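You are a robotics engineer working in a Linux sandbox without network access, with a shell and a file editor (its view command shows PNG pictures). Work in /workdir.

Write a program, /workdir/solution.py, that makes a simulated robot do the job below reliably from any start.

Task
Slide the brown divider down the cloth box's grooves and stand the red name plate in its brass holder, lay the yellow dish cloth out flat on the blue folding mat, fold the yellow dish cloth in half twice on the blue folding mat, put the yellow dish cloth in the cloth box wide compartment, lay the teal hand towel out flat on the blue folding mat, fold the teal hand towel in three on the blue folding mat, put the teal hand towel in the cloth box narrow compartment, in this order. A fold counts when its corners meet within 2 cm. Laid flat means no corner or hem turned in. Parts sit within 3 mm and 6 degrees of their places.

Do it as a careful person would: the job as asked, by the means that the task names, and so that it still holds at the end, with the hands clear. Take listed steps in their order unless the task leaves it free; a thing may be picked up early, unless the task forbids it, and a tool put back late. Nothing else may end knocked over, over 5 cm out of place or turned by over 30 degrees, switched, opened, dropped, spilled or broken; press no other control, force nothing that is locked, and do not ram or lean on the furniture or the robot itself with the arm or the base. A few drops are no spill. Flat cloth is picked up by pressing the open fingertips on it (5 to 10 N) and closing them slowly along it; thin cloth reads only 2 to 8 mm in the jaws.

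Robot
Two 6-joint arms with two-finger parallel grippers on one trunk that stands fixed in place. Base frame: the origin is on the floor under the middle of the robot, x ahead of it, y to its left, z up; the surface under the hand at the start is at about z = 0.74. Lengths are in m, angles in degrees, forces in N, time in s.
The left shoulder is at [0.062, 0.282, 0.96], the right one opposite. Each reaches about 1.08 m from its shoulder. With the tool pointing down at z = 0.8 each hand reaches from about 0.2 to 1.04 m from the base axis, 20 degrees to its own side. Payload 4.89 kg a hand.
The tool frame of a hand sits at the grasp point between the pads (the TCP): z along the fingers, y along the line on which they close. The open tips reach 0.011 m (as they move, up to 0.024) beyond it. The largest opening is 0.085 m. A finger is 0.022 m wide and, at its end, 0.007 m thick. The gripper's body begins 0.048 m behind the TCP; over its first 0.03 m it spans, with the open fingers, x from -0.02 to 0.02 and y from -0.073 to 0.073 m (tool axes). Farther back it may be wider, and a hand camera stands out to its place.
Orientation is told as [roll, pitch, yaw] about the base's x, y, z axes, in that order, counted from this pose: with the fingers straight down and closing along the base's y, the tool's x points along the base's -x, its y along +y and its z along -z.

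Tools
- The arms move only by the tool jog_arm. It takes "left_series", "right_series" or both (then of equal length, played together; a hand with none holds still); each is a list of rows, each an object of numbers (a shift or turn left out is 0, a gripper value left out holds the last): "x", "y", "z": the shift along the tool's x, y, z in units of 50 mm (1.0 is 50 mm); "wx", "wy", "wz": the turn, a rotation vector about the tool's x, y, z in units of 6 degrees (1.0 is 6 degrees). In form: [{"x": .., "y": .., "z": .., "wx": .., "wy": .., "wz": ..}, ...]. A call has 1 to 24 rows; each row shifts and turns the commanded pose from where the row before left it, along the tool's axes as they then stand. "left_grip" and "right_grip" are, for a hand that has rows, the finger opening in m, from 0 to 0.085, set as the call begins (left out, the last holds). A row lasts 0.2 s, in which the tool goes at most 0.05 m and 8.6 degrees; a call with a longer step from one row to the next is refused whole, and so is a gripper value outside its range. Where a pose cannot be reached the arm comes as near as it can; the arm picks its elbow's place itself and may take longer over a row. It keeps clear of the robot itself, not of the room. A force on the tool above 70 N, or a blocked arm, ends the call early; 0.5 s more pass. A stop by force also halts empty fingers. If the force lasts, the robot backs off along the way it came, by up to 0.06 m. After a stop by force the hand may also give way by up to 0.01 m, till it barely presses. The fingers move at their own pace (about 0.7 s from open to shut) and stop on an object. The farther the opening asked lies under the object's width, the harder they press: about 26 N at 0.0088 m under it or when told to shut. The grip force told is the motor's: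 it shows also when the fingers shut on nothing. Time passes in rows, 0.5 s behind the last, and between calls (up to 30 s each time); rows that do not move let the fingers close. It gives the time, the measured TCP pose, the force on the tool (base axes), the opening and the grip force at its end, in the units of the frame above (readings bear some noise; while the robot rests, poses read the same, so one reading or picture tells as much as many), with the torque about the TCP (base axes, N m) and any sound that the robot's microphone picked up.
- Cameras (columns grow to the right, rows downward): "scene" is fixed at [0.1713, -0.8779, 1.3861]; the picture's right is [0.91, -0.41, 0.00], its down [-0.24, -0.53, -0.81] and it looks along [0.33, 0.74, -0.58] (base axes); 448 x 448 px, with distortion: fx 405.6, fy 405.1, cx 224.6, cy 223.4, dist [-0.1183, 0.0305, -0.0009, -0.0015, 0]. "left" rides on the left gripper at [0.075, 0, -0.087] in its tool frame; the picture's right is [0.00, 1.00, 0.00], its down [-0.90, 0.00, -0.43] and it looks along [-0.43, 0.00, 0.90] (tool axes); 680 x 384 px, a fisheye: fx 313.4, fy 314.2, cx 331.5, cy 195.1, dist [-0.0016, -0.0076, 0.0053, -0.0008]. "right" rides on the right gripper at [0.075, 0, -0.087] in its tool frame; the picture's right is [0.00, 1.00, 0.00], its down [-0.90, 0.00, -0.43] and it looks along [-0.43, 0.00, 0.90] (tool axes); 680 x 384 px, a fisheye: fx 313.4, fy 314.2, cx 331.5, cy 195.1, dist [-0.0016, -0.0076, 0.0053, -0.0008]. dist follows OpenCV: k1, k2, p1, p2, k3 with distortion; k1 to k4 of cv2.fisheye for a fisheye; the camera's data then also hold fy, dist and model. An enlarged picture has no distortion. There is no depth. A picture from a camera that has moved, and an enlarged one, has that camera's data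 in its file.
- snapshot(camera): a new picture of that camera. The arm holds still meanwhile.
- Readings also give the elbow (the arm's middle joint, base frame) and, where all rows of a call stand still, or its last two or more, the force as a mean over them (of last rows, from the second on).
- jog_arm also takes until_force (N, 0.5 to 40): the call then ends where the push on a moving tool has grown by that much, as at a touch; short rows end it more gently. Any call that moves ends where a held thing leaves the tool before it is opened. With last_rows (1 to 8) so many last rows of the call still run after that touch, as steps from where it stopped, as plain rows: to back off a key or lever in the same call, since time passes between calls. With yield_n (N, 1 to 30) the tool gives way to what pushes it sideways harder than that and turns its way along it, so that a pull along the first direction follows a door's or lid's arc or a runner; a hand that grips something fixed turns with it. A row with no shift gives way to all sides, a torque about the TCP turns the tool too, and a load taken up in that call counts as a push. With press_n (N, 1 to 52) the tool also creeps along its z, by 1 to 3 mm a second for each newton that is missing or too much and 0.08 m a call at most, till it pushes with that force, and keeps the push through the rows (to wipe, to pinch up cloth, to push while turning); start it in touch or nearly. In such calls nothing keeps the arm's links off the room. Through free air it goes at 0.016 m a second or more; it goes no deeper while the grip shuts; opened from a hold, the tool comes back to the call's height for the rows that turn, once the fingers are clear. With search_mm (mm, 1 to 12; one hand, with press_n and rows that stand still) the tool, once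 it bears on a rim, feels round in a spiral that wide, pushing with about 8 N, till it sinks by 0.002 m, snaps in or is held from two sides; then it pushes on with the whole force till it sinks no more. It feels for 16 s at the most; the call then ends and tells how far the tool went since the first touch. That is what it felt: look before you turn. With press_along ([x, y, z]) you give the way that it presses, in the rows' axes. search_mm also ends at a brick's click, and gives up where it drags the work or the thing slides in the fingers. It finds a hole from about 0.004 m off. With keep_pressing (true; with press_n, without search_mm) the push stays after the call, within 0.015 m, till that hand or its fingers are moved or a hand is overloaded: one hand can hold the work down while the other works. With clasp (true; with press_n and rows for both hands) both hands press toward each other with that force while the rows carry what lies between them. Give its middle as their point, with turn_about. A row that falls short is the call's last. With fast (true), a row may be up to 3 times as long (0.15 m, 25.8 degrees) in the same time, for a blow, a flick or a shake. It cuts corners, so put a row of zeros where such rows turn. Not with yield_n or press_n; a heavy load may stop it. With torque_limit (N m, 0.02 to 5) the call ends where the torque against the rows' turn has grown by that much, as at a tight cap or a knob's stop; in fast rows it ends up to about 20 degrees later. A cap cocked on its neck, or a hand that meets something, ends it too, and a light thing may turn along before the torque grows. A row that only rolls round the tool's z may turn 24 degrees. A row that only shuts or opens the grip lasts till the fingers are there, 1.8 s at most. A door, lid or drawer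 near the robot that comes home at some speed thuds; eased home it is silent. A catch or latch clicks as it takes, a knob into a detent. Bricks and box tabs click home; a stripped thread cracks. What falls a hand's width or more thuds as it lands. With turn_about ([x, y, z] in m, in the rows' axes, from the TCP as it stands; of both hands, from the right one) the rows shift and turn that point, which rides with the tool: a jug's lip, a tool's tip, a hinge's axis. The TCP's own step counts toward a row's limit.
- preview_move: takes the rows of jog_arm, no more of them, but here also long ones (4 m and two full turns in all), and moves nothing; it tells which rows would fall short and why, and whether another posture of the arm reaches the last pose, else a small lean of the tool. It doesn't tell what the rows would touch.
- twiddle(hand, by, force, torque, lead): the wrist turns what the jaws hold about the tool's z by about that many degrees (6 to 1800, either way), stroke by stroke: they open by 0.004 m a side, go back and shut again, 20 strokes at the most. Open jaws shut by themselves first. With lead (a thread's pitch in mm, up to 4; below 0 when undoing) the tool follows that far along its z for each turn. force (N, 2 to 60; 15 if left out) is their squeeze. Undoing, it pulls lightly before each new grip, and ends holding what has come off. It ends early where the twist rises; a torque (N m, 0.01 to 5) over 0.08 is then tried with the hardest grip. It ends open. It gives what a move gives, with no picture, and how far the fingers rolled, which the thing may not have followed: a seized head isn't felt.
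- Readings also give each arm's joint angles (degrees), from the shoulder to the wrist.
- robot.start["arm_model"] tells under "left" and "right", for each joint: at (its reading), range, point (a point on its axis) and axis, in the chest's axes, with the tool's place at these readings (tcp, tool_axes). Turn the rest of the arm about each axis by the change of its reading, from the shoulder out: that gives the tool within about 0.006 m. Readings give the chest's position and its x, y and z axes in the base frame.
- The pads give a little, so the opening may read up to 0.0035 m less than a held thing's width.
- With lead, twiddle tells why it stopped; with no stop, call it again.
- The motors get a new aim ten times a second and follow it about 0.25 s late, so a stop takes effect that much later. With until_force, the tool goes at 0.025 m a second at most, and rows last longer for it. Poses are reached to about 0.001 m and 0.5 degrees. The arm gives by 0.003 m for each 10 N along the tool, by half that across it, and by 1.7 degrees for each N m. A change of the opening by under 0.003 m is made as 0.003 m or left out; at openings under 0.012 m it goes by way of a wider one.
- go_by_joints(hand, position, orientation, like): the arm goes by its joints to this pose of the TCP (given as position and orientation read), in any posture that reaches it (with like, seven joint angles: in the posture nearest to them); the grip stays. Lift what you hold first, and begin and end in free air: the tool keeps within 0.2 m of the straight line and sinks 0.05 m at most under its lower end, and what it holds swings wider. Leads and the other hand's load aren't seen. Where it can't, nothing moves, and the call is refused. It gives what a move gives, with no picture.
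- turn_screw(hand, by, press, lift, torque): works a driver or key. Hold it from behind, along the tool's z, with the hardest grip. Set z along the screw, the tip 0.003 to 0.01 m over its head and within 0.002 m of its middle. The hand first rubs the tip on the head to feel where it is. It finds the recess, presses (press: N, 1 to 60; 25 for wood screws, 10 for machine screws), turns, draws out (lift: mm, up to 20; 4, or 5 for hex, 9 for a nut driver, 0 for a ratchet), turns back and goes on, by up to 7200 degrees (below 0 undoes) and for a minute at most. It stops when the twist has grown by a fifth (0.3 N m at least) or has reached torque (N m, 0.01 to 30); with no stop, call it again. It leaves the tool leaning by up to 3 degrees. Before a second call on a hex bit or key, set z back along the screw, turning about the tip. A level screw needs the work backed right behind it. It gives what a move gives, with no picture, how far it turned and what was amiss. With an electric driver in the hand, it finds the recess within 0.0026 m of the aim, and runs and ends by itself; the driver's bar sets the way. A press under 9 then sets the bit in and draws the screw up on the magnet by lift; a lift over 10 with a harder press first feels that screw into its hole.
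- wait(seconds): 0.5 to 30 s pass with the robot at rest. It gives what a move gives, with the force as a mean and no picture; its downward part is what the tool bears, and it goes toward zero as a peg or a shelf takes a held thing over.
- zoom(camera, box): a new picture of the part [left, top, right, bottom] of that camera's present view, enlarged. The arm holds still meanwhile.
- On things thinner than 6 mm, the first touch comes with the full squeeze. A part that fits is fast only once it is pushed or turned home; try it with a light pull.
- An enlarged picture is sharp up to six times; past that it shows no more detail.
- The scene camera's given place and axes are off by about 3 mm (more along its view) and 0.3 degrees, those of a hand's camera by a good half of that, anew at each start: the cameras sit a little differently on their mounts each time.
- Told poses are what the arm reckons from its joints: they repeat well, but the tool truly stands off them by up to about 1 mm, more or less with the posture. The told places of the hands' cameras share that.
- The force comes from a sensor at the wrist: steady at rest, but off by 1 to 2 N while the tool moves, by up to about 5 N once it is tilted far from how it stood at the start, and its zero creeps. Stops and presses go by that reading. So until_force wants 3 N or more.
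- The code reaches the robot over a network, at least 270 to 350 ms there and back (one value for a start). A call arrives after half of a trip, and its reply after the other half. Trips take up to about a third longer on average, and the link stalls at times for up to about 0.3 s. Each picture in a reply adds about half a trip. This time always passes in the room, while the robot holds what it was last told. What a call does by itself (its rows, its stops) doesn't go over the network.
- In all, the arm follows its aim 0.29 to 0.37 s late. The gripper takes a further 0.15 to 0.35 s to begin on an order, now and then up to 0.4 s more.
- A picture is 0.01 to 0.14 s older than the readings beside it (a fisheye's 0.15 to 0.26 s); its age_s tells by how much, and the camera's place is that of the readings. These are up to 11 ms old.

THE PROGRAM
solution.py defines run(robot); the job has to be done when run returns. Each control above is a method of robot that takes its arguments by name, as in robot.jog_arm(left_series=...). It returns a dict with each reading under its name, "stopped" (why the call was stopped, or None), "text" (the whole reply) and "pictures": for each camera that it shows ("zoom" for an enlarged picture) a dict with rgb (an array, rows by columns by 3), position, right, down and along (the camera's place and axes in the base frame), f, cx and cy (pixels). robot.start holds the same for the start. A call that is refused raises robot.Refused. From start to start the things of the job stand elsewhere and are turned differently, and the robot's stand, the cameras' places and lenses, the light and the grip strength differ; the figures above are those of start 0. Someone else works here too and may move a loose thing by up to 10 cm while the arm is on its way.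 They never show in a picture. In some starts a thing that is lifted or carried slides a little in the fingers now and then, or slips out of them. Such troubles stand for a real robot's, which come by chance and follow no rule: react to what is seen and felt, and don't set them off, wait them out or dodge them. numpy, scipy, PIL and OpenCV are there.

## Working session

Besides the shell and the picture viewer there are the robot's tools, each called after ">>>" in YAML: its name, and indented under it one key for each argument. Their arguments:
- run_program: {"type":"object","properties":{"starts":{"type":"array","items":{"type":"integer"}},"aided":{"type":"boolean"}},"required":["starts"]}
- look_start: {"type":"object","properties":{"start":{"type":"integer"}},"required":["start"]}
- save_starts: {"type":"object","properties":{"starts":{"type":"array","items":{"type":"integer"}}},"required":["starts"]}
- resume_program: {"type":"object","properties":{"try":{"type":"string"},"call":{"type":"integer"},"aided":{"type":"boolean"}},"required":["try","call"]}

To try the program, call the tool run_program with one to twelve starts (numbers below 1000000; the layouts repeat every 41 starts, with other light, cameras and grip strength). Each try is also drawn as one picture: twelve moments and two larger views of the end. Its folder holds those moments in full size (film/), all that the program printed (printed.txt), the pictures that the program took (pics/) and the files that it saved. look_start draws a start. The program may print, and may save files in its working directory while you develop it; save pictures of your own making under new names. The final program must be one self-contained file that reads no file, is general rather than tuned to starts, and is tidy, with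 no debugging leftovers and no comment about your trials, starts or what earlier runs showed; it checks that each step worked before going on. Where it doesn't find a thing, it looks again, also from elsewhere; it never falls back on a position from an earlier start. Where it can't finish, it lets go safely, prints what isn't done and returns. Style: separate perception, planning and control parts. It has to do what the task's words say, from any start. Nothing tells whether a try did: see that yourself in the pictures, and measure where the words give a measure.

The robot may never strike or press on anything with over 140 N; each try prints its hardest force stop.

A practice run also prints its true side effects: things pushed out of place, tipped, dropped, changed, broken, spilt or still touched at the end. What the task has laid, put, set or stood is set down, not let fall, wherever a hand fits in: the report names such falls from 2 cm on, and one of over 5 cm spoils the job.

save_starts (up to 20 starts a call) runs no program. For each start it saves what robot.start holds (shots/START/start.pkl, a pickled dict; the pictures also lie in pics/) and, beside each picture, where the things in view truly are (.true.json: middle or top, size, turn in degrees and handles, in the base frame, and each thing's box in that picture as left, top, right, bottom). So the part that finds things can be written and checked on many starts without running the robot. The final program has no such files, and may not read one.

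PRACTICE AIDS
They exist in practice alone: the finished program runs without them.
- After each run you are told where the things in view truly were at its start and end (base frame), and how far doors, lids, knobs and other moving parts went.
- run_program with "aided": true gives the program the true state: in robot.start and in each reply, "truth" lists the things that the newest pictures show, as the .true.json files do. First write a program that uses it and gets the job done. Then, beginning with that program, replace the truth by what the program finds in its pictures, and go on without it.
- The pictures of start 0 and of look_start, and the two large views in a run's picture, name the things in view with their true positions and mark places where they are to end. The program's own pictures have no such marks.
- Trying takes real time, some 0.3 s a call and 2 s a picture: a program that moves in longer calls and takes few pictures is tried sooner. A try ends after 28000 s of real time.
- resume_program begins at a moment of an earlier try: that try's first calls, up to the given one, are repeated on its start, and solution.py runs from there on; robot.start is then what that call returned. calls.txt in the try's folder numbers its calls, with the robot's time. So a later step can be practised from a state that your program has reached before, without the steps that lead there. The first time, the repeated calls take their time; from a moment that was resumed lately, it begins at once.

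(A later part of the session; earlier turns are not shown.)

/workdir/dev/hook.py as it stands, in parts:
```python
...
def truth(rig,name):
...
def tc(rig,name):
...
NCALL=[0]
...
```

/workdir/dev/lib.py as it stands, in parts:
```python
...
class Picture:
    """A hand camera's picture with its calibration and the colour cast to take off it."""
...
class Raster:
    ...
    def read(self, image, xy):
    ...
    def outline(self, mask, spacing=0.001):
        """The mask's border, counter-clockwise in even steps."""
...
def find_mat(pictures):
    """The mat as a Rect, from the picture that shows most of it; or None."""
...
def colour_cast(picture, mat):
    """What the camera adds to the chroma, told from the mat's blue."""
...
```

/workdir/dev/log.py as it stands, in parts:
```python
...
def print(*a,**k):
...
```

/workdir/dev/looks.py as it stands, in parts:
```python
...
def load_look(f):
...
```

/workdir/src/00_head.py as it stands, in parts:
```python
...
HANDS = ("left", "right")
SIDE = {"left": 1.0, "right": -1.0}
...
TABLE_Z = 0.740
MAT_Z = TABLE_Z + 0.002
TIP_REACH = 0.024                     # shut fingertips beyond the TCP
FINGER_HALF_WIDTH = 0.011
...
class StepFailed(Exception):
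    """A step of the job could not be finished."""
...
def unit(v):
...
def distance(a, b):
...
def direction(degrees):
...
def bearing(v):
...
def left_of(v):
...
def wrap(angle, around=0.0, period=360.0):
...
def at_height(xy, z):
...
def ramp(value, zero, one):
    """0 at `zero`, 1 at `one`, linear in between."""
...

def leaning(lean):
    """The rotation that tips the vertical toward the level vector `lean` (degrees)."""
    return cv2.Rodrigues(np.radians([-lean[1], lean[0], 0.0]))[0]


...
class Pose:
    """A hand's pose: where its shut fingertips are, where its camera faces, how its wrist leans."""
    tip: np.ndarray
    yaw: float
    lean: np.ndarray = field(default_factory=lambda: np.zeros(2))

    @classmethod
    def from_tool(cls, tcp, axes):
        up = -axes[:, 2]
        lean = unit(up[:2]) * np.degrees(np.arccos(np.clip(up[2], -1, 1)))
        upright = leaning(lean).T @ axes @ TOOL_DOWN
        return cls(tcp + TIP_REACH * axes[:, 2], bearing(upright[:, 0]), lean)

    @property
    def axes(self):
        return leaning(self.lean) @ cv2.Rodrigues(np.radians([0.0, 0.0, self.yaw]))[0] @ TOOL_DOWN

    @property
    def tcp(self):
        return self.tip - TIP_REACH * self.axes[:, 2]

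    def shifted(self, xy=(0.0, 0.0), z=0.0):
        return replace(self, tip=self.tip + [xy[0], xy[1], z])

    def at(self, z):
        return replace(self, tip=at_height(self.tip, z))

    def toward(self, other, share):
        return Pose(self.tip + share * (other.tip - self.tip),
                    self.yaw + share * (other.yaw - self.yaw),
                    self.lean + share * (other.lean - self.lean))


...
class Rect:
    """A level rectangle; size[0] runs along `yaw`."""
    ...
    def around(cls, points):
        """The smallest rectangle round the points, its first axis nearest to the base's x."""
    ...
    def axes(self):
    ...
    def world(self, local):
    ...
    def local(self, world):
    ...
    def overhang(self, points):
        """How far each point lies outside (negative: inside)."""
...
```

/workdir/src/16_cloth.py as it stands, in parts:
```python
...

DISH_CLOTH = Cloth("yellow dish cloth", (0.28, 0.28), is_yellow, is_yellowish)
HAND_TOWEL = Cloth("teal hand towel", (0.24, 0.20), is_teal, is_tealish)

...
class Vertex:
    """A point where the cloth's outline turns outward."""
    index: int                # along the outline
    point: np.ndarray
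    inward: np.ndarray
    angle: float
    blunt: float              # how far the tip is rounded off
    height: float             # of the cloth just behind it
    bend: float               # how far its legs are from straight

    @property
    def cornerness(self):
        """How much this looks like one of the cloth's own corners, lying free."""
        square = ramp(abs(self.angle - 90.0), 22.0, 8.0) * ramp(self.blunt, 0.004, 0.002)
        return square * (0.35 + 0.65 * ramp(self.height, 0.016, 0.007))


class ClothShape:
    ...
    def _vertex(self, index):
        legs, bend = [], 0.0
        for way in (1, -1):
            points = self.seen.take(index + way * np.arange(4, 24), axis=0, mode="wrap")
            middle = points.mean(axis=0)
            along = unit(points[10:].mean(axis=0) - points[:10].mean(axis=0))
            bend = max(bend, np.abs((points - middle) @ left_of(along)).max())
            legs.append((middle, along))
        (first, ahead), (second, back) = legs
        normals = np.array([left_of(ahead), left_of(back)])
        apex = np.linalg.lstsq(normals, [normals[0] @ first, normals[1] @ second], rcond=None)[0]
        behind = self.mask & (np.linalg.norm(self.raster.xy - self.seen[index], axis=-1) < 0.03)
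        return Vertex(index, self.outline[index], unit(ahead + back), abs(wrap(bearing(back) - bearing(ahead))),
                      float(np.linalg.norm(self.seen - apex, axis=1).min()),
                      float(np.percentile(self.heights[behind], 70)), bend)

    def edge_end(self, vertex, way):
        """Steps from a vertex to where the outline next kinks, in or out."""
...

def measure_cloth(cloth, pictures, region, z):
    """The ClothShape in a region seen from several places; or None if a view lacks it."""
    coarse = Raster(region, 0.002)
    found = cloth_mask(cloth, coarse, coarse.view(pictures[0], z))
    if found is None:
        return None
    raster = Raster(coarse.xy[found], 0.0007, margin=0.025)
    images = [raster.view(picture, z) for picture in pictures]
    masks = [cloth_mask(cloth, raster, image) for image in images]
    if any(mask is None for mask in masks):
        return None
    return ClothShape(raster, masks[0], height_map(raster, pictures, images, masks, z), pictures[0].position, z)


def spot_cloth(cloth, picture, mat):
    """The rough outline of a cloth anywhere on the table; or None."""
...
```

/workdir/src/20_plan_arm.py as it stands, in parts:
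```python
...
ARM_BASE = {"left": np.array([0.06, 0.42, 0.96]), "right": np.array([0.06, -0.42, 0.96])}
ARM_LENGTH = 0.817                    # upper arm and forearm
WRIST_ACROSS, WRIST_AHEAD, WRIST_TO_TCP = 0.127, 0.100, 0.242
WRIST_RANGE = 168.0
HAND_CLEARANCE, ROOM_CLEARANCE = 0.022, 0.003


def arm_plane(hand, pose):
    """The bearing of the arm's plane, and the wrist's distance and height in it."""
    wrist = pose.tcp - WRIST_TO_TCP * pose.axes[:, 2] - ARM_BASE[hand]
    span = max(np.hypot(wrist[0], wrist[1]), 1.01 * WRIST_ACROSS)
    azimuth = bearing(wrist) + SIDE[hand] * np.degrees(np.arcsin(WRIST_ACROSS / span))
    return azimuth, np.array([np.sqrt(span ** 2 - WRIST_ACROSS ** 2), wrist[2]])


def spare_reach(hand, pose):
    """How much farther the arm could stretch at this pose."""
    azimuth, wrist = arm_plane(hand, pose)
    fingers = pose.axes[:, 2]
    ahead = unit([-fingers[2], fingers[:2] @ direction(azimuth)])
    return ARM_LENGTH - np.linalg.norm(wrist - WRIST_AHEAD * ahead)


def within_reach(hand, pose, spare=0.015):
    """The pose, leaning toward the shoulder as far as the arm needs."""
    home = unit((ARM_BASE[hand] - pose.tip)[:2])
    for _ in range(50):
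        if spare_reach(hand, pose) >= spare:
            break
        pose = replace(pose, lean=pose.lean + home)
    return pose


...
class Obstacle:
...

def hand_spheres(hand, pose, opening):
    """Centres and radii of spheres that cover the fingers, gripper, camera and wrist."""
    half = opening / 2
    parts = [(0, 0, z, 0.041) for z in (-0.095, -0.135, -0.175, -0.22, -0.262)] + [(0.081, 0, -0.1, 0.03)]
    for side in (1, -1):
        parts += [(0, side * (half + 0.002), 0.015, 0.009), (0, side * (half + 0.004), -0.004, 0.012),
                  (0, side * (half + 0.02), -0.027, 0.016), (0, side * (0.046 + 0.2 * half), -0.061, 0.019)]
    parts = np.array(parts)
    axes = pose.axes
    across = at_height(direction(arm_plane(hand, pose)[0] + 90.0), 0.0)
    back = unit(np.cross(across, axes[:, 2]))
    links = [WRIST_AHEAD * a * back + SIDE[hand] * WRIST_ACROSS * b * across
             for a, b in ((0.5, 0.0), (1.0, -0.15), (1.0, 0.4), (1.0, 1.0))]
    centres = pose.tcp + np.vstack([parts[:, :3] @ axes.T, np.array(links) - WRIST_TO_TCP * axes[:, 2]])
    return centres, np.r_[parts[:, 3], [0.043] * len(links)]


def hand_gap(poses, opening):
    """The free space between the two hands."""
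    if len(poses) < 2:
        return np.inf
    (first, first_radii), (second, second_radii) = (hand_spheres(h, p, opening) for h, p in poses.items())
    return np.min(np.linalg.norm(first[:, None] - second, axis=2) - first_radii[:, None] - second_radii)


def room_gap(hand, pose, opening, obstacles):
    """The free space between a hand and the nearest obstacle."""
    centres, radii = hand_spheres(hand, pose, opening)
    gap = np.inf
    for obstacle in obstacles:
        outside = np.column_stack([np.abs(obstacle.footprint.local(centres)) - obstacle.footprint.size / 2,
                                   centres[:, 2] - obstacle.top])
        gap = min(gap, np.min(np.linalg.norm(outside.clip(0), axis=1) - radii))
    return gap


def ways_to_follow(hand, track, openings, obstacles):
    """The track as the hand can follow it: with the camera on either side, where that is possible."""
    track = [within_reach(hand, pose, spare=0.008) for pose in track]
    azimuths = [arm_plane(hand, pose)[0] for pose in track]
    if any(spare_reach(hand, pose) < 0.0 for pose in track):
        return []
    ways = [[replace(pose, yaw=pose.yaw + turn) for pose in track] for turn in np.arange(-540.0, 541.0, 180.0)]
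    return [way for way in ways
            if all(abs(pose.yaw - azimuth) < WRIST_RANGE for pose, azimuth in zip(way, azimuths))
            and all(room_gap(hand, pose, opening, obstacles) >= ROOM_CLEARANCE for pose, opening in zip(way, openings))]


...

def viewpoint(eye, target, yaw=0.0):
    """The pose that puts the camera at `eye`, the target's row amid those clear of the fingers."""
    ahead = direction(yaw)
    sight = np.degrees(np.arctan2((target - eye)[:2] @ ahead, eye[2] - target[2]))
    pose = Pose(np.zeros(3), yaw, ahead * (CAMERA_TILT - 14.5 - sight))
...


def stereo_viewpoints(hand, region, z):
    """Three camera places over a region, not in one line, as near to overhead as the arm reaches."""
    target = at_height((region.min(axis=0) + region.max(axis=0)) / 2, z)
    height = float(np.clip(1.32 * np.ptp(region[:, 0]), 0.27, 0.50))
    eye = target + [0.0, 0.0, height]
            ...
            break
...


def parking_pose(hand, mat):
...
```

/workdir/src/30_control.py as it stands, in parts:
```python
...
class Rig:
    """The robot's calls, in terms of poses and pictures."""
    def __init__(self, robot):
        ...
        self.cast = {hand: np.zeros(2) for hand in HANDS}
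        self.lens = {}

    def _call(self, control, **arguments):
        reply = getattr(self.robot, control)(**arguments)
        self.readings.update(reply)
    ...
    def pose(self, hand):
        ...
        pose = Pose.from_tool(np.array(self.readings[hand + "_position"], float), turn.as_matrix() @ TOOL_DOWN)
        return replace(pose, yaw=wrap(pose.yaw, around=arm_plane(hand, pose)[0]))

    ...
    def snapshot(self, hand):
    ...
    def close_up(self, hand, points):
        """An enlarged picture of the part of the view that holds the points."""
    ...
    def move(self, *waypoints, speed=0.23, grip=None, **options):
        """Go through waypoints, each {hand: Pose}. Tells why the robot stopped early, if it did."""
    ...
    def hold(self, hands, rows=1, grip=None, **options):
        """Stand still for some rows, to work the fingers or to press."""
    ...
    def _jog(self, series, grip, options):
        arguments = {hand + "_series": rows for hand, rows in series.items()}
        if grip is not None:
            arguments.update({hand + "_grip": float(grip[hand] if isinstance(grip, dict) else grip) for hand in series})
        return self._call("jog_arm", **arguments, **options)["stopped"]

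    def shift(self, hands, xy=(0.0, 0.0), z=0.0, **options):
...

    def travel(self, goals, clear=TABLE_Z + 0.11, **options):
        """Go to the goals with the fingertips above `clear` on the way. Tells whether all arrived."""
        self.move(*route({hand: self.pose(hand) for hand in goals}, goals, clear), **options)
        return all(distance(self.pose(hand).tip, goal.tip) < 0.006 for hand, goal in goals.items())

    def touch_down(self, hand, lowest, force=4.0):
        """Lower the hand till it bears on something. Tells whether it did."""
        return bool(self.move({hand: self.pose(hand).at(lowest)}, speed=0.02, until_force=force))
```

```bash
cd /workdir && python3 - <<'EOF'
s=open('src/20_plan_arm.py').read()
s=s.replace("ARM_LENGTH = 0.817                    # upper arm and forearm\n","UPPER_ARM, FOREARM = 0.425, 0.392\n")
a=s.index('def arm_plane');b=s.index('def within_reach')
s=s[:a]+'''def arm_plane(hand, pose):
    """The bearing of the arm's plane, and the distance and height of the forearm's end in it."""
    fingers = pose.axes[:, 2]
    wrist = pose.tip - (TIP_REACH + WRIST_TO_TCP) * fingers - ARM_BASE[hand]
    span = max(np.hypot(wrist[0], wrist[1]), 1.01 * WRIST_ACROSS)
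    azimuth = bearing(wrist) + SIDE[hand] * np.degrees(np.arcsin(WRIST_ACROSS / span))
    ahead = unit([-fingers[2], fingers[:2] @ direction(azimuth)])
    return azimuth, np.array([np.sqrt(span ** 2 - WRIST_ACROSS ** 2), wrist[2]]) - WRIST_AHEAD * ahead


def spare_reach(hand, pose):
    """How much farther the arm could stretch at this pose."""
    return UPPER_ARM + FOREARM - np.linalg.norm(arm_plane(hand, pose)[1])


'''+s[b:]
a=s.index('def hand_spheres');b=s.index('def hand_gap')
s=s[:a]+'''def hand_spheres(hand, pose, opening):
    """Centres and radii of spheres that cover the fingers, gripper, camera, wrist and forearm."""
    half = opening / 2
    parts = [(0, 0, z, 0.041) for z in (-0.095, -0.135, -0.175, -0.22, -0.262)] + [(0.081, 0, -0.1, 0.03)]
    for side in (1, -1):
        parts += [(0, side * (half + 0.002), 0.015, 0.009), (0, side * (half + 0.004), -0.004, 0.012),
                  (0, side * (half + 0.02), -0.027, 0.016), (0, side * (0.046 + 0.2 * half), -0.061, 0.019)]
    parts = np.array(parts)
    azimuth, end = arm_plane(hand, pose)
    length = np.linalg.norm(end)
    along = (length ** 2 + UPPER_ARM ** 2 - FOREARM ** 2) / (2 * length)
    elbow = along * unit(end) + np.sqrt(max(UPPER_ARM ** 2 - along ** 2, 0.0)) * left_of(unit(end))
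    elbow, end = (ARM_BASE[hand] + at_height(point[0] * direction(azimuth), point[1]) for point in (elbow, end))
    bend = end + at_height(WRIST_ACROSS * direction(azimuth - 90.0 * SIDE[hand]), 0.0)
    wrist = pose.tcp - WRIST_TO_TCP * pose.axes[:, 2]
    links = np.vstack([(wrist + bend) / 2, np.linspace(1.15 * bend - 0.15 * end, end, 3), np.linspace(end, elbow, 6)[1:]])
    return (np.vstack([pose.tcp + parts[:, :3] @ pose.axes.T, links]),
            np.r_[parts[:, 3], np.full(len(links) - 1, 0.043), 0.06])


'''+s[b:]
a=s.index('def ways_to_follow');b=s.index('def viewpoint')
s=s[:a]+'''def ways_to_follow(hand, track, obstacles):
    """The track as the hand can follow it: with the camera on either side, where that is possible."""
    track = [within_reach(hand, pose, spare=0.008) for pose in track]
    azimuths = [arm_plane(hand, pose)[0] for pose in track]
    if any(spare_reach(hand, pose) < 0.0 for pose in track):
        return []
    ways = [[replace(pose, yaw=pose.yaw + turn) for pose in track] for turn in np.arange(-540.0, 541.0, 180.0)]
    return [way for way in ways
            if all(abs(pose.yaw - azimuth) < WRIST_RANGE for pose, azimuth in zip(way, azimuths))
            and all(room_gap(hand, pose, obstacles) >= ROOM_CLEARANCE for pose in way)]


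def assign_hands(tracks, obstacles):
    """Give each of one or two tracks of poses a hand, the wrists leaning apart as far as they must.

    Returns the waypoints, each {hand: Pose} in the tracks' order; or None if the hands have no room.
    """
    apart = [unit((first.tip - last.tip)[:2]) for first, last in zip(tracks[0], tracks[-1])]
    options = []
    for hands in (HANDS, HANDS[::-1]):
        if any(SIDE[hands[0]] * way[1] < -0.35 for way in apart):
            continue
        for lean in (0.0, 6.0, 12.0, 18.0) if len(tracks) == 2 else (0.0,):
            ways = [ways_to_follow(hand, [replace(p, lean=p.lean + sign * lean * a) for p, a in zip(track, apart)], obstacles)
                    for hand, track, sign in zip(hands, tracks, (1, -1))]
            for choice in product(*ways):
                path = [dict(zip(hands, poses)) for poses in zip(*choice)]
                gap = min(hand_gap(poses) for poses in path)
                tilts = [[distance(p.lean, q.lean) for p, q in zip(way, track)] for way, track in zip(choice, tracks)]
                turn = sum(abs(way[0].yaw) for way in choice)
                if gap >= HAND_CLEARANCE and max(tilt[0] for tilt in tilts) <= MOST_FIRST_LEAN:
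                    options.append((sum(3 * tilt[0] + max(tilt) for tilt in tilts) - 100 * min(gap, 0.06) + turn / 200, path))
            if options and options[-1][0] < 4 * lean:
                break
    return min(options, key=lambda option: option[0])[1] if options else None


def route(starts, goals, clear, obstacles):
    """Waypoints from starts to goals, the fingertips above `clear` and the hands apart on the way."""
    def raised(poses, aside=(0.0, 0.0)):
        poses = {hand: pose.at(max(pose.tip[2], clear)) for hand, pose in poses.items()}
        for hand, way in zip(HANDS, aside):
            if way:
                poses[hand] = replace(poses[hand].shifted((0.0, SIDE[hand] * way)), lean=np.zeros(2))
        return {hand: within_reach(hand, pose, spare=0.004) for hand, pose in poses.items()}

    def margin(poses):
        return min(hand_gap(poses) - HAND_CLEARANCE, *(room_gap(h, p, obstacles) - 0.01 for h, p in poses.items()))

    enough = min(0.005, margin(raised(starts)) - 0.003, margin(raised(goals)) - 0.003)
    options = []
    for aside in ((0.0, 0.0), (0.04, 0.04), (0.0, 0.12), (0.09, 0.09), (0.0, 0.24), (0.15, 0.15), (-0.06, 0.1)):
        stages = [raised(starts), raised(starts, aside), raised(goals, aside), raised(goals)]
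        least = min(margin({hand: first[hand].toward(second[hand], share) for hand in HANDS})
                    for first, second, count in zip(stages, stages[1:], (3, 12, 3))
                    for share in np.linspace(0, 1, count))
        options.append((least, stages + [goals]))
        if least >= enough:
            break
    return max(options, key=lambda option: option[0])[1]


'''+s[b:]
s=s.replace("def hand_spheres(hand, pose, opening):","def hand_spheres(hand, pose):").replace("half = opening / 2","half = pose.opening / 2")
s=s.replace("def hand_gap(poses, opening):","def hand_gap(poses):").replace("hand_spheres(h, p, opening)","hand_spheres(h, p)")
s=s.replace("def room_gap(hand, pose, opening, obstacles):","def room_gap(hand, pose, obstacles):").replace("hand_spheres(hand, pose, opening)","hand_spheres(hand, pose)")
s=s.replace("WRIST_RANGE = 168.0\n","WRIST_RANGE, MOST_FIRST_LEAN = 168.0, 13.0\n")
s=s.replace("1.32 * np.ptp(region[:, 0]), 0.27, 0.50","1.32 * np.ptp(region[:, 0]), 0.27, 0.54")
open('src/20_plan_arm.py','w').write(s)

s=open('src/00_head.py').read()
s=s.replace("    lean: np.ndarray = field(default_factory=lambda: np.zeros(2))\n","    lean: np.ndarray = field(default_factory=lambda: np.zeros(2))\n    opening: float = 0.0\n")
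s=s.replace("self.lean + share * (other.lean - self.lean))","self.lean + share * (other.lean - self.lean), other.opening)")
s=s.replace('''def leaning(lean):''','''def crossing(first, second):
    """Where two lines, each a point and a direction, meet."""
    normals = np.array([left_of(first[1]), left_of(second[1])])
    return np.linalg.lstsq(normals, [normals[0] @ first[0], normals[1] @ second[0]], rcond=None)[0]


def leaning(lean):''')
open('src/00_head.py','w').write(s)

s=open('src/16_cloth.py').read()
s=s.replace('''    inward: np.ndarray
    angle: float
''','''    legs: tuple               # the outline's directions from it, ahead and back
    angle: float
''').replace('''    @property
    def cornerness''','''    @property
    def inward(self):
        return unit(self.legs[0] + self.legs[1])

    @property
    def cornerness''')
s=s.replace('''        (first, ahead), (second, back) = legs
        normals = np.array([left_of(ahead), left_of(back)])
        apex = np.linalg.lstsq(normals, [normals[0] @ first, normals[1] @ second], rcond=None)[0]
''','''        (_, ahead), (_, back) = legs
        apex = crossing(*legs)
''').replace("unit(ahead + back), abs(","(ahead, back), abs(")
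s=s.replace('''def measure_cloth(''','''class Sheet:
    """The four straight sides that best fit an outline. Side k runs from corner k to corner k + 1."""

    def __init__(self, outline):
        self.outline = outline
        bounds = Rect.around(outline)
        self.corners = bounds.corners()
        for _ in range(2):
            lines = [self._line(side, 0.4 * bounds.size.min()) for side in range(4)]
            self.corners = np.array([crossing(lines[k - 1], lines[k]) for k in range(4)])
        self.centre = self.corners.mean(axis=0)
        self.lengths = np.linalg.norm(np.roll(self.corners, -1, axis=0) - self.corners, axis=1)

    def ends(self, side):
        return self.corners[side % 4], self.corners[(side + 1) % 4]

    def inward(self, side):
        start, end = self.ends(side)
        return left_of(unit(end - start))

    def side_facing(self, way):
        return min(range(4), key=lambda side: self.inward(side) @ way)

    def _line(self, side, band):
        start, end = self.ends(side)
        share = (self.outline - start) @ (end - start) / max(distance(start, end) ** 2, 1e-9)
        points = self.outline[(np.abs(share - 0.5) < 0.42) & ((self.outline - start) @ self.inward(side) < band)]
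        if len(points) < 5:
            return start, end - start
        line = cv2.fitLine(np.float32(1000 * points), cv2.DIST_HUBER, 0, 0.01, 0.001).ravel()
        return line[2:] / 1000.0, line[:2]

    def missing(self, points):
        """How far each point lies outside the cloth."""
        border = np.float32(self.outline)
        return np.array([-cv2.pointPolygonTest(border, tuple(map(float, point)), True) for point in points])

    @property
    def corner_dents(self):
        return self.missing(self.corners)

    @property
    def side_dents(self):
        return np.array([self.missing(np.linspace(*self.ends(side), 31)[3:-3]).max() for side in range(4)])


def measure_cloth(''')
s=s.replace("(0.28, 0.28), is_yellow","(0.285, 0.285), is_yellow").replace("(0.24, 0.20), is_teal","(0.24, 0.225), is_teal")
open('src/16_cloth.py','w').write(s)

s=open('src/30_control.py').read()
s=s.replace('''        self.lens = {}
''','''        self.lens = {}
        self.parking = {hand: self.pose(hand) for hand in HANDS}
        self.obstacles = []
''')
s=s.replace("return replace(pose, yaw=wrap(pose.yaw, around=arm_plane(hand, pose)[0]))","return replace(pose, yaw=wrap(pose.yaw, around=arm_plane(hand, pose)[0]), opening=self.opening(hand))")
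a=s.index('    def travel');b=s.index('    def touch_down')
s=s[:a]+'''    def travel(self, goals, clear=TABLE_Z + 0.11, **options):
        """Go to the goals, parking a hand that has none. Tells whether the hands arrived."""
        starts = {hand: self.pose(hand) for hand in HANDS}
        self.move(*route(starts, {**self.parking, **goals}, clear, self.obstacles), **options)
        return all(distance(self.pose(hand).tip, goal.tip) < 0.006 for hand, goal in goals.items())

'''+s[b:]
s=s.replace('''        if grip is not None:
            arguments.update({hand + "_grip": float(grip[hand] if isinstance(grip, dict) else grip) for hand in series})
''','''        if grip is not None:
            grips = grip if isinstance(grip, dict) else dict.fromkeys(series, grip)
            arguments.update({hand + "_grip": float(opening) for hand, opening in grips.items()})
''')
open('src/30_control.py','w').write(s)
EOF
cat > src/26_plan_cloth.py <<'EOF'

# =============================================================================
# Planning: cloth
# =============================================================================

LAYER = 0.0013                        # thickness of one layer of cloth
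RELEASE_OPENING = 0.022
LEAST_PINCH_GAP = 0.10


@dataclass
class Pinch:
    """A pinch across an edge: one finger stands on the cloth, `depth` inside it, the other just outside."""
    edge: np.ndarray
    inward: np.ndarray
    depth: float = 0.025
    layers: int = 1

    @property
    def point(self):
        return self.edge + self.depth * self.inward

    @property
    def yaw(self):
        return bearing(self.inward) + 90.0

    def poses(self, z=MAT_Z):
        """The pose with open fingers astride the edge, leaning so that both bear, and the pose once shut."""
        opening = self.depth + 0.007
        lean = -self.inward * np.degrees(0.7 * self.layers * LAYER / (opening + 0.007))
        shut = Pose(at_height(self.point, z + self.layers * LAYER), self.yaw, lean)
        return [replace(shut.shifted(-self.inward * opening / 2), opening=opening), shut]


def sweep_off(pose, way, length):
    """The pose to which opened fingers move on, wiping the pinched hem out flat."""
    return replace(pose.shifted(length * way, 0.004), opening=RELEASE_OPENING)


def vertex_pinch(vertex, toward):
    """A pinch at a vertex, across the leg that points most nearly toward a place."""
    if vertex.angle > 125.0:
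        return Pinch(vertex.point, vertex.inward, 0.028)
    way = int(np.argmax([leg @ (toward - vertex.point) for leg in vertex.legs]))
    inset = FINGER_HALF_WIDTH + 0.001 + 0.012 * ramp(vertex.angle, 85.0, 45.0)
    return Pinch(vertex.point + inset * vertex.legs[way], left_of(vertex.legs[way]) * (1, -1)[way])


def opening_pairs(cloth, shape):
    """Pairs of pinches by which the lifted cloth should fall more open, as (merit, pinches)."""
    options = []
    count = len(shape.outline)
    for vertex, way in product(shape.vertices, (1, -1)):
        steps = shape.edge_end(vertex, way)
        end = (vertex.index + way * steps) % count
        rim = shape.rim.take(vertex.index + way * np.arange(min(steps, 80)), mode="wrap")
        hem = vertex.cornerness * (0.4 + 0.6 * ramp(np.median(rim), 0.014, 0.006))
        length = distance(vertex.point, shape.outline[end])
        if length > max(cloth.size) + 0.015:
            continue
        mates = [v for v in shape.vertices if abs(wrap(v.index - end, period=count)) < 8]
        if mates:
            merit = hem * (1.0 + 2.0 * ramp(length, 0.1, min(cloth.size)) + mates[0].cornerness)
            mate = vertex_pinch(mates[0], vertex.point)
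        else:
            end = (end - way * 20) % count
            merit = hem * (1.0 + 2.0 * ramp(length - 0.02, 0.1, min(cloth.size)))
            mate = Pinch(shape.outline[end], shape.inward[end])
        options.append((merit, [vertex_pinch(vertex, mate.edge), mate]))
    for first, second in combinations(shape.vertices, 2):
        length = distance(first.point, second.point)
        merit = sum(0.4 * v.cornerness + 0.15 * ramp(v.blunt, 0.005, 0.002) for v in (first, second))
        merit += 0.4 * ramp(length, 0.1, 0.3)
        if length < max(cloth.size) + 0.015:
            merit += 1.2 * first.cornerness * second.cornerness
        options.append((merit, [vertex_pinch(first, second.point), vertex_pinch(second, first.point)]))
    return options


def hem_pairs(cloth, shape):
    """Pairs of pinches at the ends of each side of a cloth that lies mostly open, as (merit, pinches)."""
    corners = [min(shape.vertices, key=lambda v: distance(v.point, corner) - 0.03 * v.cornerness + 4 * v.blunt)
               for corner in shape.bounds.corners()]
    options = []
    for first, second in zip(corners, corners[1:] + corners[:1]):
        merit = 3.0 * ramp(distance(first.point, second.point), 0.7 * min(cloth.size), 0.97 * min(cloth.size))
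        merit += first.cornerness + second.cornerness + 0.3 * abs(unit(first.point - second.point)[1])
        options.append((merit, [vertex_pinch(first, second.point), vertex_pinch(second, first.point)]))
    return options


def lifting_options(cloth, shape):
    """Sets of one or two pinches to lift a cloth by and lay it down more open, the most promising first."""
    mostly_open = shape.area > 0.66 * np.prod(cloth.size)
    pairs = (hem_pairs if mostly_open else opening_pairs)(cloth, shape)
    options = [(merit, pinches) for merit, pinches in pairs
               if distance(pinches[0].point, pinches[1].point) >= LEAST_PINCH_GAP]
    options += [(0.5 * vertex.cornerness + 0.1 * ramp(vertex.blunt, 0.005, 0.002), [vertex_pinch(vertex, shape.centre)])
                for vertex in shape.vertices]
    return [pinches for _, pinches in sorted(options, key=lambda option: -option[0])]


def dragging_track(cloth, pinch, mat):
    """Let the cloth hang from one pinch, then draw it out across the mat."""
    length = 0.9 * np.hypot(*cloth.size)
    places = [(pinch.point, 0.18), (mat.world([-0.06, 0.19]), length), (mat.world([-0.02, -0.12]), 0.008)]
    track = pinch.poses() + [Pose(at_height(xy, MAT_Z + z), pinch.yaw) for xy, z in places]
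    return track + [sweep_off(track[-1], -mat.axes[1], 0.01)]


def hanging_tracks(cloth, pinches, mat):
    """Lift the cloth by two pinches till it hangs over the mat, the hands side by side."""
    line = pinches[0].point - pinches[1].point
    middle = pinches[1].point + line / 2
    turn = wrap(mat.yaw + 90.0 - bearing(line), period=180.0)
    height = max(cloth.size) + 0.02
    tracks = []
    for pinch, sign in zip(pinches, (1, -1)):
        twist = turn + wrap(bearing(line) - pinch.yaw, period=180.0)
        track = pinch.poses()
        for share, z in ((0.0, 0.08), (0.25, 0.2), (0.5, height), (0.75, height), (1.0, height)):
            xy = middle + share * (mat.world([-0.03, 0.0]) - middle)
            xy = xy + sign * np.linalg.norm(line) / 2 * direction(bearing(line) + share * turn)
            track.append(Pose(at_height(xy, MAT_Z + z), pinch.yaw + share * twist))
        tracks.append(track)
    return tracks


def laying_path(cloth, hanging, mat, way):
    """From hanging taut between the hands, draw the cloth down onto the mat, away from the robot if way is 1."""
    gap = distance(hanging["left"].tip, hanging["right"].tip) - 0.003
    middle = max(0.0, gap / 2 - 0.145)
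    length = float(np.mean(cloth.size))
    end = length / 2 - 0.028
    path = [{hand: replace(pose, tip=at_height(mat.world([way * x, middle + SIDE[hand] * gap / 2]), MAT_Z + z))
             for hand, pose in hanging.items()}
            for x, z in ((-0.18, length), (-0.16, length - 0.06), (end - 0.06, 0.03), (end, 0.004))]
    path.append({hand: sweep_off(pose, way * mat.axes[0], 0.035) for hand, pose in path[-1].items()})
    return [{hand: within_reach(hand, pose, spare=0.008) for hand, pose in poses.items()} for poses in path]


def side_pinch(sheet, side, place, depth, layers):
    """A pinch across a side, `place` from its start, taking in whatever sticks out there."""
    start, end = sheet.ends(side)
    along, inward = unit(end - start), sheet.inward(side)
    beside = sheet.outline[np.abs((sheet.outline - start) @ along - place) < FINGER_HALF_WIDTH]
    return Pinch(start + place * along + np.min((beside - start) @ inward) * inward, inward, depth, layers)


def folding_track(pinch, target):
    """Turn the pinched edge over in a low arc, so that it comes to lie on the target."""
    way = unit(target - pinch.edge)
    goal = target - pinch.depth * way
    rise = 0.23 * distance(pinch.point, goal) + 0.008
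    track = pinch.poses()
    for angle in np.linspace(0.0, 180.0, 9)[1:]:
        share = (1 - direction(angle)[0]) / 2
        z = MAT_Z + rise * direction(angle)[1] + pinch.layers * LAYER * (1 + share) + 0.007 * share
        track.append(Pose(at_height(pinch.point + share * (goal - pinch.point), z), pinch.yaw,
                          25.0 * ramp(angle, 50.0, 160.0) * way))
    return track + [sweep_off(track[-1], way, pinch.depth + 0.01)]


def folding(sheet, side, share, layers):
    """Pinches and tracks that fold a side over, by that share of the way to the opposite one."""
    inset, depth = (0.012, 0.024) if layers == 1 else (0.017, 0.028)
    far_end, far_start = sheet.ends(side + 2)
    along = unit(far_end - far_start)
    pinches = [side_pinch(sheet, side, place, depth, layers) for place in (inset, sheet.lengths[side] - inset)]
    targets = [pinch.edge + share * (opposite - pinch.edge)
               for pinch, opposite in zip(pinches, (far_start + inset * along, far_end - inset * along))]
    return pinches, [folding_track(pinch, target) for pinch, target in zip(pinches, targets)]


def stowing_by_spine(sheet, spine, compartment):
    """Take a folded square by its closed side and draw it down lengthwise into the compartment."""
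    pinch = side_pinch(sheet, spine, sheet.lengths[spine] / 2, 0.036, 4)
    way = compartment.axes[1] * -np.sign(compartment.axes[1] @ pinch.inward)
    yaw = pinch.yaw + wrap(bearing(-way) - bearing(pinch.inward))
    track = pinch.poses() + [Pose(at_height(pinch.point + 0.05 * pinch.inward, MAT_Z + 0.09), pinch.yaw),
                             Pose(at_height(pinch.point + 0.05 * pinch.inward, MAT_Z + 0.175), pinch.yaw)]
    track += [Pose(at_height(compartment.centre + along * way, BOX_FLOOR_Z + z), yaw)
              for along, z in ((-0.11, 0.175), (-0.11, 0.125), (0.02, 0.025), (0.045, 0.008))]
    return [pinch], [track + [sweep_off(track[-1], way, 0.04)]]


def stowing_by_ends(sheet, compartment):
    """Take a folded strip by both ends and lower it, taut, into the compartment."""
    first = int(np.argmin(sheet.lengths[:2] + sheet.lengths[2:]))
    pinches = [side_pinch(sheet, side, sheet.lengths[side] / 2, 0.028, 3) for side in (first, first + 2)]
    line = pinches[0].point - pinches[1].point
    turn = wrap(compartment.yaw + 90.0 - bearing(line), period=180.0)
    tracks = []
    for pinch, sign in zip(pinches, (1, -1)):
        outward = sign * direction(bearing(line) + turn)
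        goal = Pose(at_height(compartment.centre + outward * (np.linalg.norm(line) / 2), BOX_FLOOR_Z + 0.007),
                    pinch.yaw + turn)
        tracks.append(pinch.poses() + [Pose(at_height(pinch.point, MAT_Z + 0.1), pinch.yaw), goal.at(MAT_Z + 0.1),
                                       goal, sweep_off(goal, outward, 0.015)])
    return pinches, tracks

EOF
cat > src/32_cloth_hands.py <<'EOF'

PINCH_FORCE = 6.0


class ClothHands:
    """Pinching, carrying and releasing cloth."""

    def __init__(self, rig):
        self.rig = rig

    def holding(self, hands):
        return all(0.0008 < self.rig.opening(hand) < 0.02 for hand in hands)

    def pinch(self, astride, shut):
        """Press the open fingers down, give the cloth the slack that shutting takes up, and shut them."""
        rig = self.rig
        above = {hand: pose.shifted(z=0.007) for hand, pose in astride.items()}
        if not rig.travel(above, grip={hand: pose.opening for hand, pose in astride.items()}):
            return False
        rig.hold(astride, rows=5, press_n=PINCH_FORCE)
        rig.move({hand: pose.at(rig.pose(hand).tip[2]) for hand, pose in shut.items()},
                 speed=0.03, grip=0.0, press_n=PINCH_FORCE)
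        if self.holding(shut):
            return True
        rig.hold(shut, grip=RELEASE_OPENING)
        return False

    def carry(self, path, speed=0.2):
        """Follow the path; tells whether the cloth is still held at its end."""
        stopped = self.rig.move(*path, speed=speed)
        return not stopped and self.holding(path[0])

    def stretch(self, widest):
        """Draw the hands apart till the cloth between them is taut."""
        poses = {hand: self.rig.pose(hand) for hand in HANDS}
        line = (poses["left"].tip - poses["right"].tip)[:2]
        shift = unit(line) * max(widest - np.linalg.norm(line), 0.0) / 2
        self.rig.move({hand: pose.shifted(SIDE[hand] * shift) for hand, pose in poses.items()},
                      speed=0.025, until_force=3.0)
        return self.holding(HANDS)

    def release(self, sweep):
        self.rig.hold(sweep, grip={hand: self.rig.opening(hand) + RELEASE_OPENING - 0.002 for hand in sweep})
        self.rig.move(sweep, speed=0.08)

    def put_down(self, mat):
        """Lay whatever a hand still holds down on the mat."""
        rig = self.rig
        hands = [hand for hand in HANDS if self.holding([hand])]
        if not hands:
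            return
        middle = np.mean([rig.pose(hand).tip[:2] for hand in hands], axis=0)
        shift = mat.world(np.clip(mat.local(middle), -0.06, 0.06)) - middle
        goals = {hand: within_reach(hand, replace(rig.pose(hand).shifted(shift).at(MAT_Z + 0.015), lean=np.zeros(2)))
                 for hand in hands}
        rig.travel(goals)
        rig.hold(hands, grip=0.035)

EOF
cat > src/42_job_cloth.py <<'EOF'

class ClothJob:
    """Lays one cloth flat, folds it and stows it, looking at it after every move."""

    def __init__(self, rig, mat, cloth):
        self.rig, self.mat, self.cloth = rig, mat, cloth
        self.hands = ClothHands(rig)
        self.shape = None

    def look(self, region=None, z=MAT_Z):
        """Measure the cloth from above, following it if it is not within the region."""
        rig = self.rig
        region = self.mat.corners(0.03) if region is None else region
        for _ in range(4):
            hand = "left" if region[:, 1].mean() > 0.0 else "right"
            views = stereo_viewpoints(hand, region, z)
            rig.travel({hand: views[0]})
            rough = spot_cloth(self.cloth, rig.snapshot(hand), self.mat)
            if rough is None:
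                raise StepFailed(f"the {self.cloth.name} is not to be seen")
            frame = np.concatenate([rough + 0.02 * direction(angle) for angle in (0, 90, 180, 270)])
            in_view = rough[:, 0].min() > region[:, 0].min() and rough[:, 0].max() < region[:, 0].max()
            if in_view and abs(frame[:, 1].mean() - region[:, 1].mean()) < 0.1:
                break
            region = frame
        pictures = []
        for view in views:
            if pictures:
                rig.move({hand: view})
            pictures.append(rig.close_up(hand, at_height(frame, z + 0.005)))
        self.shape = measure_cloth(self.cloth, pictures, frame, z)
        return self.shape

    def handle(self, pinches, tracks, speed=0.15):
        """Pinch, follow the tracks and let go. Tells whether the cloth stayed in the fingers."""
        path = assign_hands(tracks, self.rig.obstacles)
        if path is None or not self.hands.pinch(*path[:2]):
            return False
        if not self.hands.carry(path[2:-1], speed):
            self.hands.put_down(self.mat)
            return False
        self.hands.release(path[-1])
        return True

    def spread(self, pinches, path):
        hands = self.hands
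        if not hands.pinch(*path[:2]):
            return False
        line = (path[1]["left"].tip - path[1]["right"].tip)[:2]
        way = 1.0 if sum(pinch.inward for pinch in pinches) @ left_of(line) > 0 else -1.0
        if hands.carry(path[2:]) and hands.stretch(np.hypot(*self.cloth.size)):
            laying = laying_path(self.cloth, {hand: self.rig.pose(hand) for hand in HANDS}, self.mat, way)
            if hands.carry(laying[:1]) and hands.carry(laying[1:-1], 0.17):
                hands.release(laying[-1])
                return True
        hands.put_down(self.mat)
        return False

    def lift_and_lay(self, tried):
        """Lift the cloth by the most promising pinches not yet tried, and lay it down again."""
        for pinches in lifting_options(self.cloth, self.shape):
            if any(len(old) == len(pinches) and all(min(distance(p.point, q.point) for q in old) < 0.01 for p in pinches)
                   for old in tried):
                continue
            single = len(pinches) == 1
            tracks = ([dragging_track(self.cloth, pinches[0], self.mat)] if single
                      else hanging_tracks(self.cloth, pinches, self.mat))
            path = assign_hands(tracks, self.rig.obstacles)
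            if path:
                done = self.handle(pinches, tracks, 0.22) if single else self.spread(pinches, path)
                return [] if done else tried + [pinches]
        raise StepFailed(f"the {self.cloth.name} offers no edge to take it by")

    def lies_flat(self):
        sheet = Sheet(self.shape.outline)
        return (self.shape.area > 0.92 * np.prod(self.cloth.size) and sheet.corner_dents.max() < 0.014
                and sheet.side_dents.max() < 0.008 and self.mat.overhang(sheet.outline).max() < 0.0)

    def flatten(self):
        tried = []
        for _ in range(7):
            if self.lies_flat():
                return
            tried = self.lift_and_lay(tried)
            self.look()
        if not self.lies_flat():
            raise StepFailed(f"the {self.cloth.name} does not lie flat")

    def fold(self, way, share, layers):
        """Fold the cloth along a way given in the mat's axes."""
        sheet = Sheet(self.shape.outline)
        done = self.handle(*folding(sheet, sheet.side_facing(-np.array(way) @ self.mat.axes), share, layers))
        self.look(self.shape.bounds.corners(0.02))
        return done

EOF
cat > dev/rec.py <<'EOF'
# records every cloth look (with truth when aided) and the pinches that follow it
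REC={'n':0,'last':None}
def _dump():
    r=REC['last'];pickle.dump(r,open('look_%02d.pkl'%r['n'],'wb'))
_mc=measure_cloth
def measure_cloth(cloth,pictures,region,z):
    sh=_mc(cloth,pictures,region,z)
    rig=REC['rig']
    pics=[{**p.data,'rgb':cv2.imencode('.jpg',np.asarray(p.data['rgb']),[1,98,cv2.IMWRITE_JPEG_SAMPLING_FACTOR,cv2.IMWRITE_JPEG_SAMPLING_FACTOR_444])[1].tobytes()} for p in pictures]
    cast=-np.log(pictures[0].rgb[0,0]/(np.asarray(pictures[0].data['rgb'])[0,0]+2.0))[[0,2]]
    REC['last']=dict(n=REC['n'],pics=pics,cast=cast,frame=region,cloth=cloth.name,truth=truth(rig,cloth.name),call=NCALL[0],z=z,pinches=[],note='')
    REC['n']+=1;_dump()
    if sh is not None:
        s=Sheet(sh.outline)
        print('LOOK',REC['n']-1,cloth.name[0],'call',NCALL[0],'area %.3f'%(sh.area/np.prod(cloth.size)),'len',(s.lengths*1000).round(),'cd',(s.corner_dents*1000).round(),'sd',(s.side_dents*1000).round(),tc(rig,cloth.name))
    return sh
def _wrap(name):
    f=getattr(ClothJob,name)
    def g(self,pinches,*a,**k):
        REC['last']['pinches']+=[(p.point,left_of(p.inward)) for p in pinches];_dump()
        r=f(self,pinches,*a,**k)
        REC['last']['note']+=name[0]+('' if r else '!FAIL');_dump();print('ACT',name,len(pinches),r)
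        return r
    setattr(ClothJob,name,g)
for _n in ('handle','spread'): _wrap(_n)
_ri=Rig.__init__
def _ri2(self,robot):
    _ri(self,robot);REC['rig']=self
Rig.__init__=_ri2
EOF
sed -i 's/^TIP_REACH = 0.024 /BOX_FLOOR_Z = TABLE_Z + 0.006\nTIP_REACH = 0.024 /' src/00_head.py
cat > dev/t9.py <<'EOF'
@guarded
def run(robot):
    rig=Rig(robot)
    rig.move({h:Pose(np.array([0.55,0.17*SIDE[h]-0.05,1.12]),0.0,np.array([3.0,0])) for h in HANDS})
    pics={h:rig.snapshot(h) for h in HANDS}
    mat=find_mat(pics.values());print(mat,truth(rig,'blue'))
    for h in HANDS: rig.cast[h]=colour_cast(pics[h],mat)
    box=Rect(mat.world([0.0075,-0.35]),np.array([.312,.296]),0.0)
    rig.obstacles=[Obstacle(Rect(box.world(c),np.array(z),0.0),t) for c,z,t in (((0,.145),(.312,.006),.776),((0,-.145),(.312,.006),.776),((.153,0),(.006,.296),.776),((-.153,0),(.006,.296),.776),((-.0335,0),(.006,.28),.791),((.1635,0),(.006,.06),.816))]
    rig.obstacles+=[Obstacle(Rect(mat.world([0.3,0.835]),np.array([.8,.6]),0.0),2.0),Obstacle(Rect(mat.world([0.6,0]),np.array([.4,3]),0.0),2.0)]
    rig.parking={h:parking_pose(h,mat) for h in HANDS}
    cloth=DISH_CLOTH if round(mat.centre[0]*20-0.4)%2 else HAND_TOWEL
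    J=ClothJob(rig,mat,cloth)
    rough=spot_cloth(cloth,Picture(pics['left'].data,rig.cast['left']),mat)
    J.look(Rect.around(rough).corners(0.02)-[0,0.05])
    J.flatten()
    if cloth is DISH_CLOTH:
        J.fold([-1,0],1.0,1) and J.fold([0,1],1.0,2) or 1/0
        comp=Rect(box.world([0.06,0]),np.array([.179,.28]),0.0)
        sheet=Sheet(J.shape.outline)
        J.handle(*stowing_by_spine(sheet,sheet.side_facing([0,-1]),comp))
    else:
        J.fold([1,0],0.655,1) and J.fold([-1,0],0.99,1) or 1/0
        comp=Rect(box.world([-0.0935,0]),np.array([.113,.28]),0.0)
        J.handle(*stowing_by_ends(Sheet(J.shape.outline),comp))
    J.look(comp.corners(0.02),BOX_FLOOR_Z)
EOF
dev/build.sh dev/hook.py dev/rec.py dev/t9.py
cat > /tmp/t.py <<'EOF'
import sys,time,glob;sys.path.insert(0,'dev')
from looks import *
for f in sorted(glob.glob('runs/009_start*/look*.pkl'))[:14]:
    r=load_look(f);sh=measure_cloth(r['cl'],r['P'],r['frame'],MAT_Z);mat=Rect(*r['mat'])
    box=Rect(mat.world([0.0075,-0.35]),np.array([.312,.296]),0.0)
    ob=[Obstacle(Rect(box.world(c),np.array(z),0.0),t) for c,z,t in (((0,.145),(.312,.006),.776),((0,-.145),(.312,.006),.776),((.153,0),(.006,.296),.776),((-.153,0),(.006,.296),.776),((-.0335,0),(.006,.28),.791),((.1635,0),(.006,.06),.816))]+[Obstacle(Rect(mat.world([0.3,0.835]),np.array([.8,.6]),0.0),2.0)]
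    t=time.time()
    for i,p in enumerate(lifting_options(r['cl'],sh)):
        path=assign_hands([dragging_track(r['cl'],p[0],mat)] if len(p)==1 else hanging_tracks(r['cl'],p,mat),ob)
        if path: break
    t1=time.time();route({h:parking_pose(h,mat) for h in HANDS},{**{h:parking_pose(h,mat) for h in HANDS},**path[0]},0.85,ob)
    s=Sheet(sh.outline)
    print(f[-22:],i,len(p),'%.2f %.2f'%(t1-t,time.time()-t1),s.lengths.round(3),s.side_dents.round(3))
for c in ((0.67,-0.13),(0.67,0.02),(0.52,-0.13),(0.57,0.07)):
    mat=Rect(np.array(c),np.array([.35,.37]),0.0);box=Rect(mat.world([0.0075,-0.35]),np.array([.312,.296]),0.0)
    ob=[Obstacle(Rect(box.world(c),np.array(z),0.0),t) for c,z,t in (((0,.145),(.312,.006),.776),((0,-.145),(.312,.006),.776),((.153,0),(.006,.296),.776),((-.153,0),(.006,.296),.776),((-.0335,0),(.006,.28),.791),((.1635,0),(.006,.06),.816))]+[Obstacle(Rect(mat.world([0.3,0.835]),np.array([.8,.6]),0.0),2.0)]
    def S(c,s):
        C=Rect(mat.world(c),np.array(s),1.0).corners();return Sheet(np.vstack([np.linspace(C[k],C[(k+1)%4],100) for k in range(4)]))
    out=[]
    for sheet,way,l in ((S([0,0],[.285,.285]),[-1,0],1),(S([-.07,0],[.143,.285]),[0,1],2),(S([0,0],[.24,.24]),[1,0],1)):
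        out.append(assign_hands(folding(sheet,sheet.side_facing(-np.array(way)),1.0,l)[1],ob))
    sheet=S([-.07,.07],[.143,.143]);out.append(assign_hands(stowing_by_spine(sheet,sheet.side_facing([0,-1]),Rect(box.world([0.06,0]),np.array([.179,.28]),0.0))[1],ob))
    out.append(assign_hands(stowing_by_ends(S([0,0],[.08,.24]),Rect(box.world([-0.0935,0]),np.array([.113,.28]),0.0))[1],ob))
    print(c,[p and [(h[0],round(q.yaw),q.lean.round().tolist(),p[-2][h].lean.round().tolist()) for h,q in p[0].items()] for p in out])
EOF
python3 /tmp/t.py
```

```text
built
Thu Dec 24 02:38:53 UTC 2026
9_start0/look_y_00.pkl 0 2 0.03 0.04 [0.134 0.131 0.103 0.162] [0.023 0.026 0.027 0.014]
9_start0/look_y_01.pkl 0 2 0.03 0.05 [0.107 0.331 0.16  0.19 ] [0.007 0.007 0.025 0.014]
9_start0/look_y_02.pkl 0 2 0.04 0.05 [0.137 0.188 0.228 0.219] [0.014 0.015 0.001 0.002]
9_start0/look_y_03.pkl 0 2 0.03 0.03 [0.141 0.177 0.214 0.223] [0.02  0.021 0.001 0.003]
9_start0/look_y_04.pkl 0 2 0.04 0.06 [0.141 0.175 0.205 0.223] [0.022 0.022 0.001 0.003]
9_start0/look_y_05.pkl 0 2 0.02 0.05 [0.265 0.149 0.237 0.096] [0.02  0.031 0.029 0.024]
9_start0/look_y_06.pkl 0 2 0.05 0.06 [0.162 0.129 0.327 0.344] [0.    0.104 0.084 0.002]
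9_start2/look_y_00.pkl 0 2 0.07 0.04 [0.122 0.124 0.121 0.123] [0.027 0.009 0.012 0.024]
9_start2/look_y_01.pkl 0 2 0.05 0.06 [0.08  0.207 0.204 0.195] [0.014 0.009 0.01  0.009]
9_start2/look_y_02.pkl 0 2 0.06 0.05 [0.184 0.102 0.183 0.283] [0.008 0.01  0.001 0.001]
9_start2/look_y_03.pkl 0 2 0.05 0.05 [0.268 0.241 0.259 0.273] [0.017 0.02  0.019 0.002]
9_start2/look_y_04.pkl 0 2 0.05 0.05 [0.247 0.266 0.271 0.266] [0.013 0.017 0.003 0.001]
9_start2/look_y_05.pkl 0 2 0.04 0.05 [0.287 0.236 0.238 0.231] [0.002 0.009 0.008 0.001]
9_start2/look_y_06.pkl 3 2 0.20 0.04 [0.186 0.262 0.229 0.157] [0.009 0.007 0.001 0.007]
(0.67, -0.13) [[('r', -89, [1.0, 0.0], [-25.0, -0.0]), ('l', -89, [1.0, 0.0], [-25.0, -0.0])], [('r', 1, [-12.0, -3.0], [-12.0, 25.0]), ('l', -179, [7.0, 4.0], [12.0, 25.0])], [('l', -89, [-1.0, -0.0], [21.0, 3.0]), ('r', -89, [-1.0, -0.0], [25.0, 0.0])], [('r', 1, [0.0, -4.0], [0.0, 0.0])], [('r', 1, [0.0, -4.0], [0.0, 0.0]), ('l', 1, [-0.0, 4.0], [-6.0, 9.0])]]
(0.67, 0.02) [[('r', -89, [1.0, 0.0], [-25.0, -0.0]), ('l', -89, [1.0, 0.0], [-25.0, -0.0])], [('l', 1, [-12.0, -3.0], [-12.0, 25.0]), ('r', 181, [12.0, -2.0], [8.0, 22.0])], [('l', -89, [-1.0, -0.0], [25.0, 0.0]), ('r', -89, [-1.0, -0.0], [25.0, 0.0])], [('r', 1, [0.0, -4.0], [0.0, 0.0])], [('r', 1, [0.0, -4.0], [0.0, 0.0]), ('l', 1, [-0.0, 4.0], [0.0, 0.0])]]
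(0.52, -0.13) [[('r', -89, [1.0, 0.0], [-25.0, -0.0]), ('l', -89, [1.0, 0.0], [-25.0, -0.0])], [('r', 1, [-12.0, -3.0], [-12.0, 25.0]), ('l', -179, [12.0, -2.0], [12.0, 25.0])], [('l', -89, [-1.0, -0.0], [25.0, 0.0]), ('r', -89, [-1.0, -0.0], [25.0, 0.0])], [('r', 1, [0.0, -4.0], [0.0, 0.0])], [('r', 1, [0.0, -4.0], [0.0, 0.0]), ('l', 1, [-0.0, 4.0], [0.0, 0.0])]]
(0.57, 0.07) [[('r', -89, [1.0, 0.0], [-25.0, -0.0]), ('l', -89, [1.0, 0.0], [-25.0, -0.0])], [('l', 1, [-12.0, -3.0], [-12.0, 25.0]), ('r', 181, [12.0, -2.0], [12.0, 25.0])], [('l', -89, [-1.0, -0.0], [25.0, 0.0]), ('r', -89, [-1.0, -0.0], [25.0, 0.0])], [('r', 1, [0.0, -4.0], [0.0, 0.0])], [('r', 1, [0.0, -4.0], [0.0, 0.0]), ('l', 1, [-0.0, 4.0], [0.0, 0.0])]]
```

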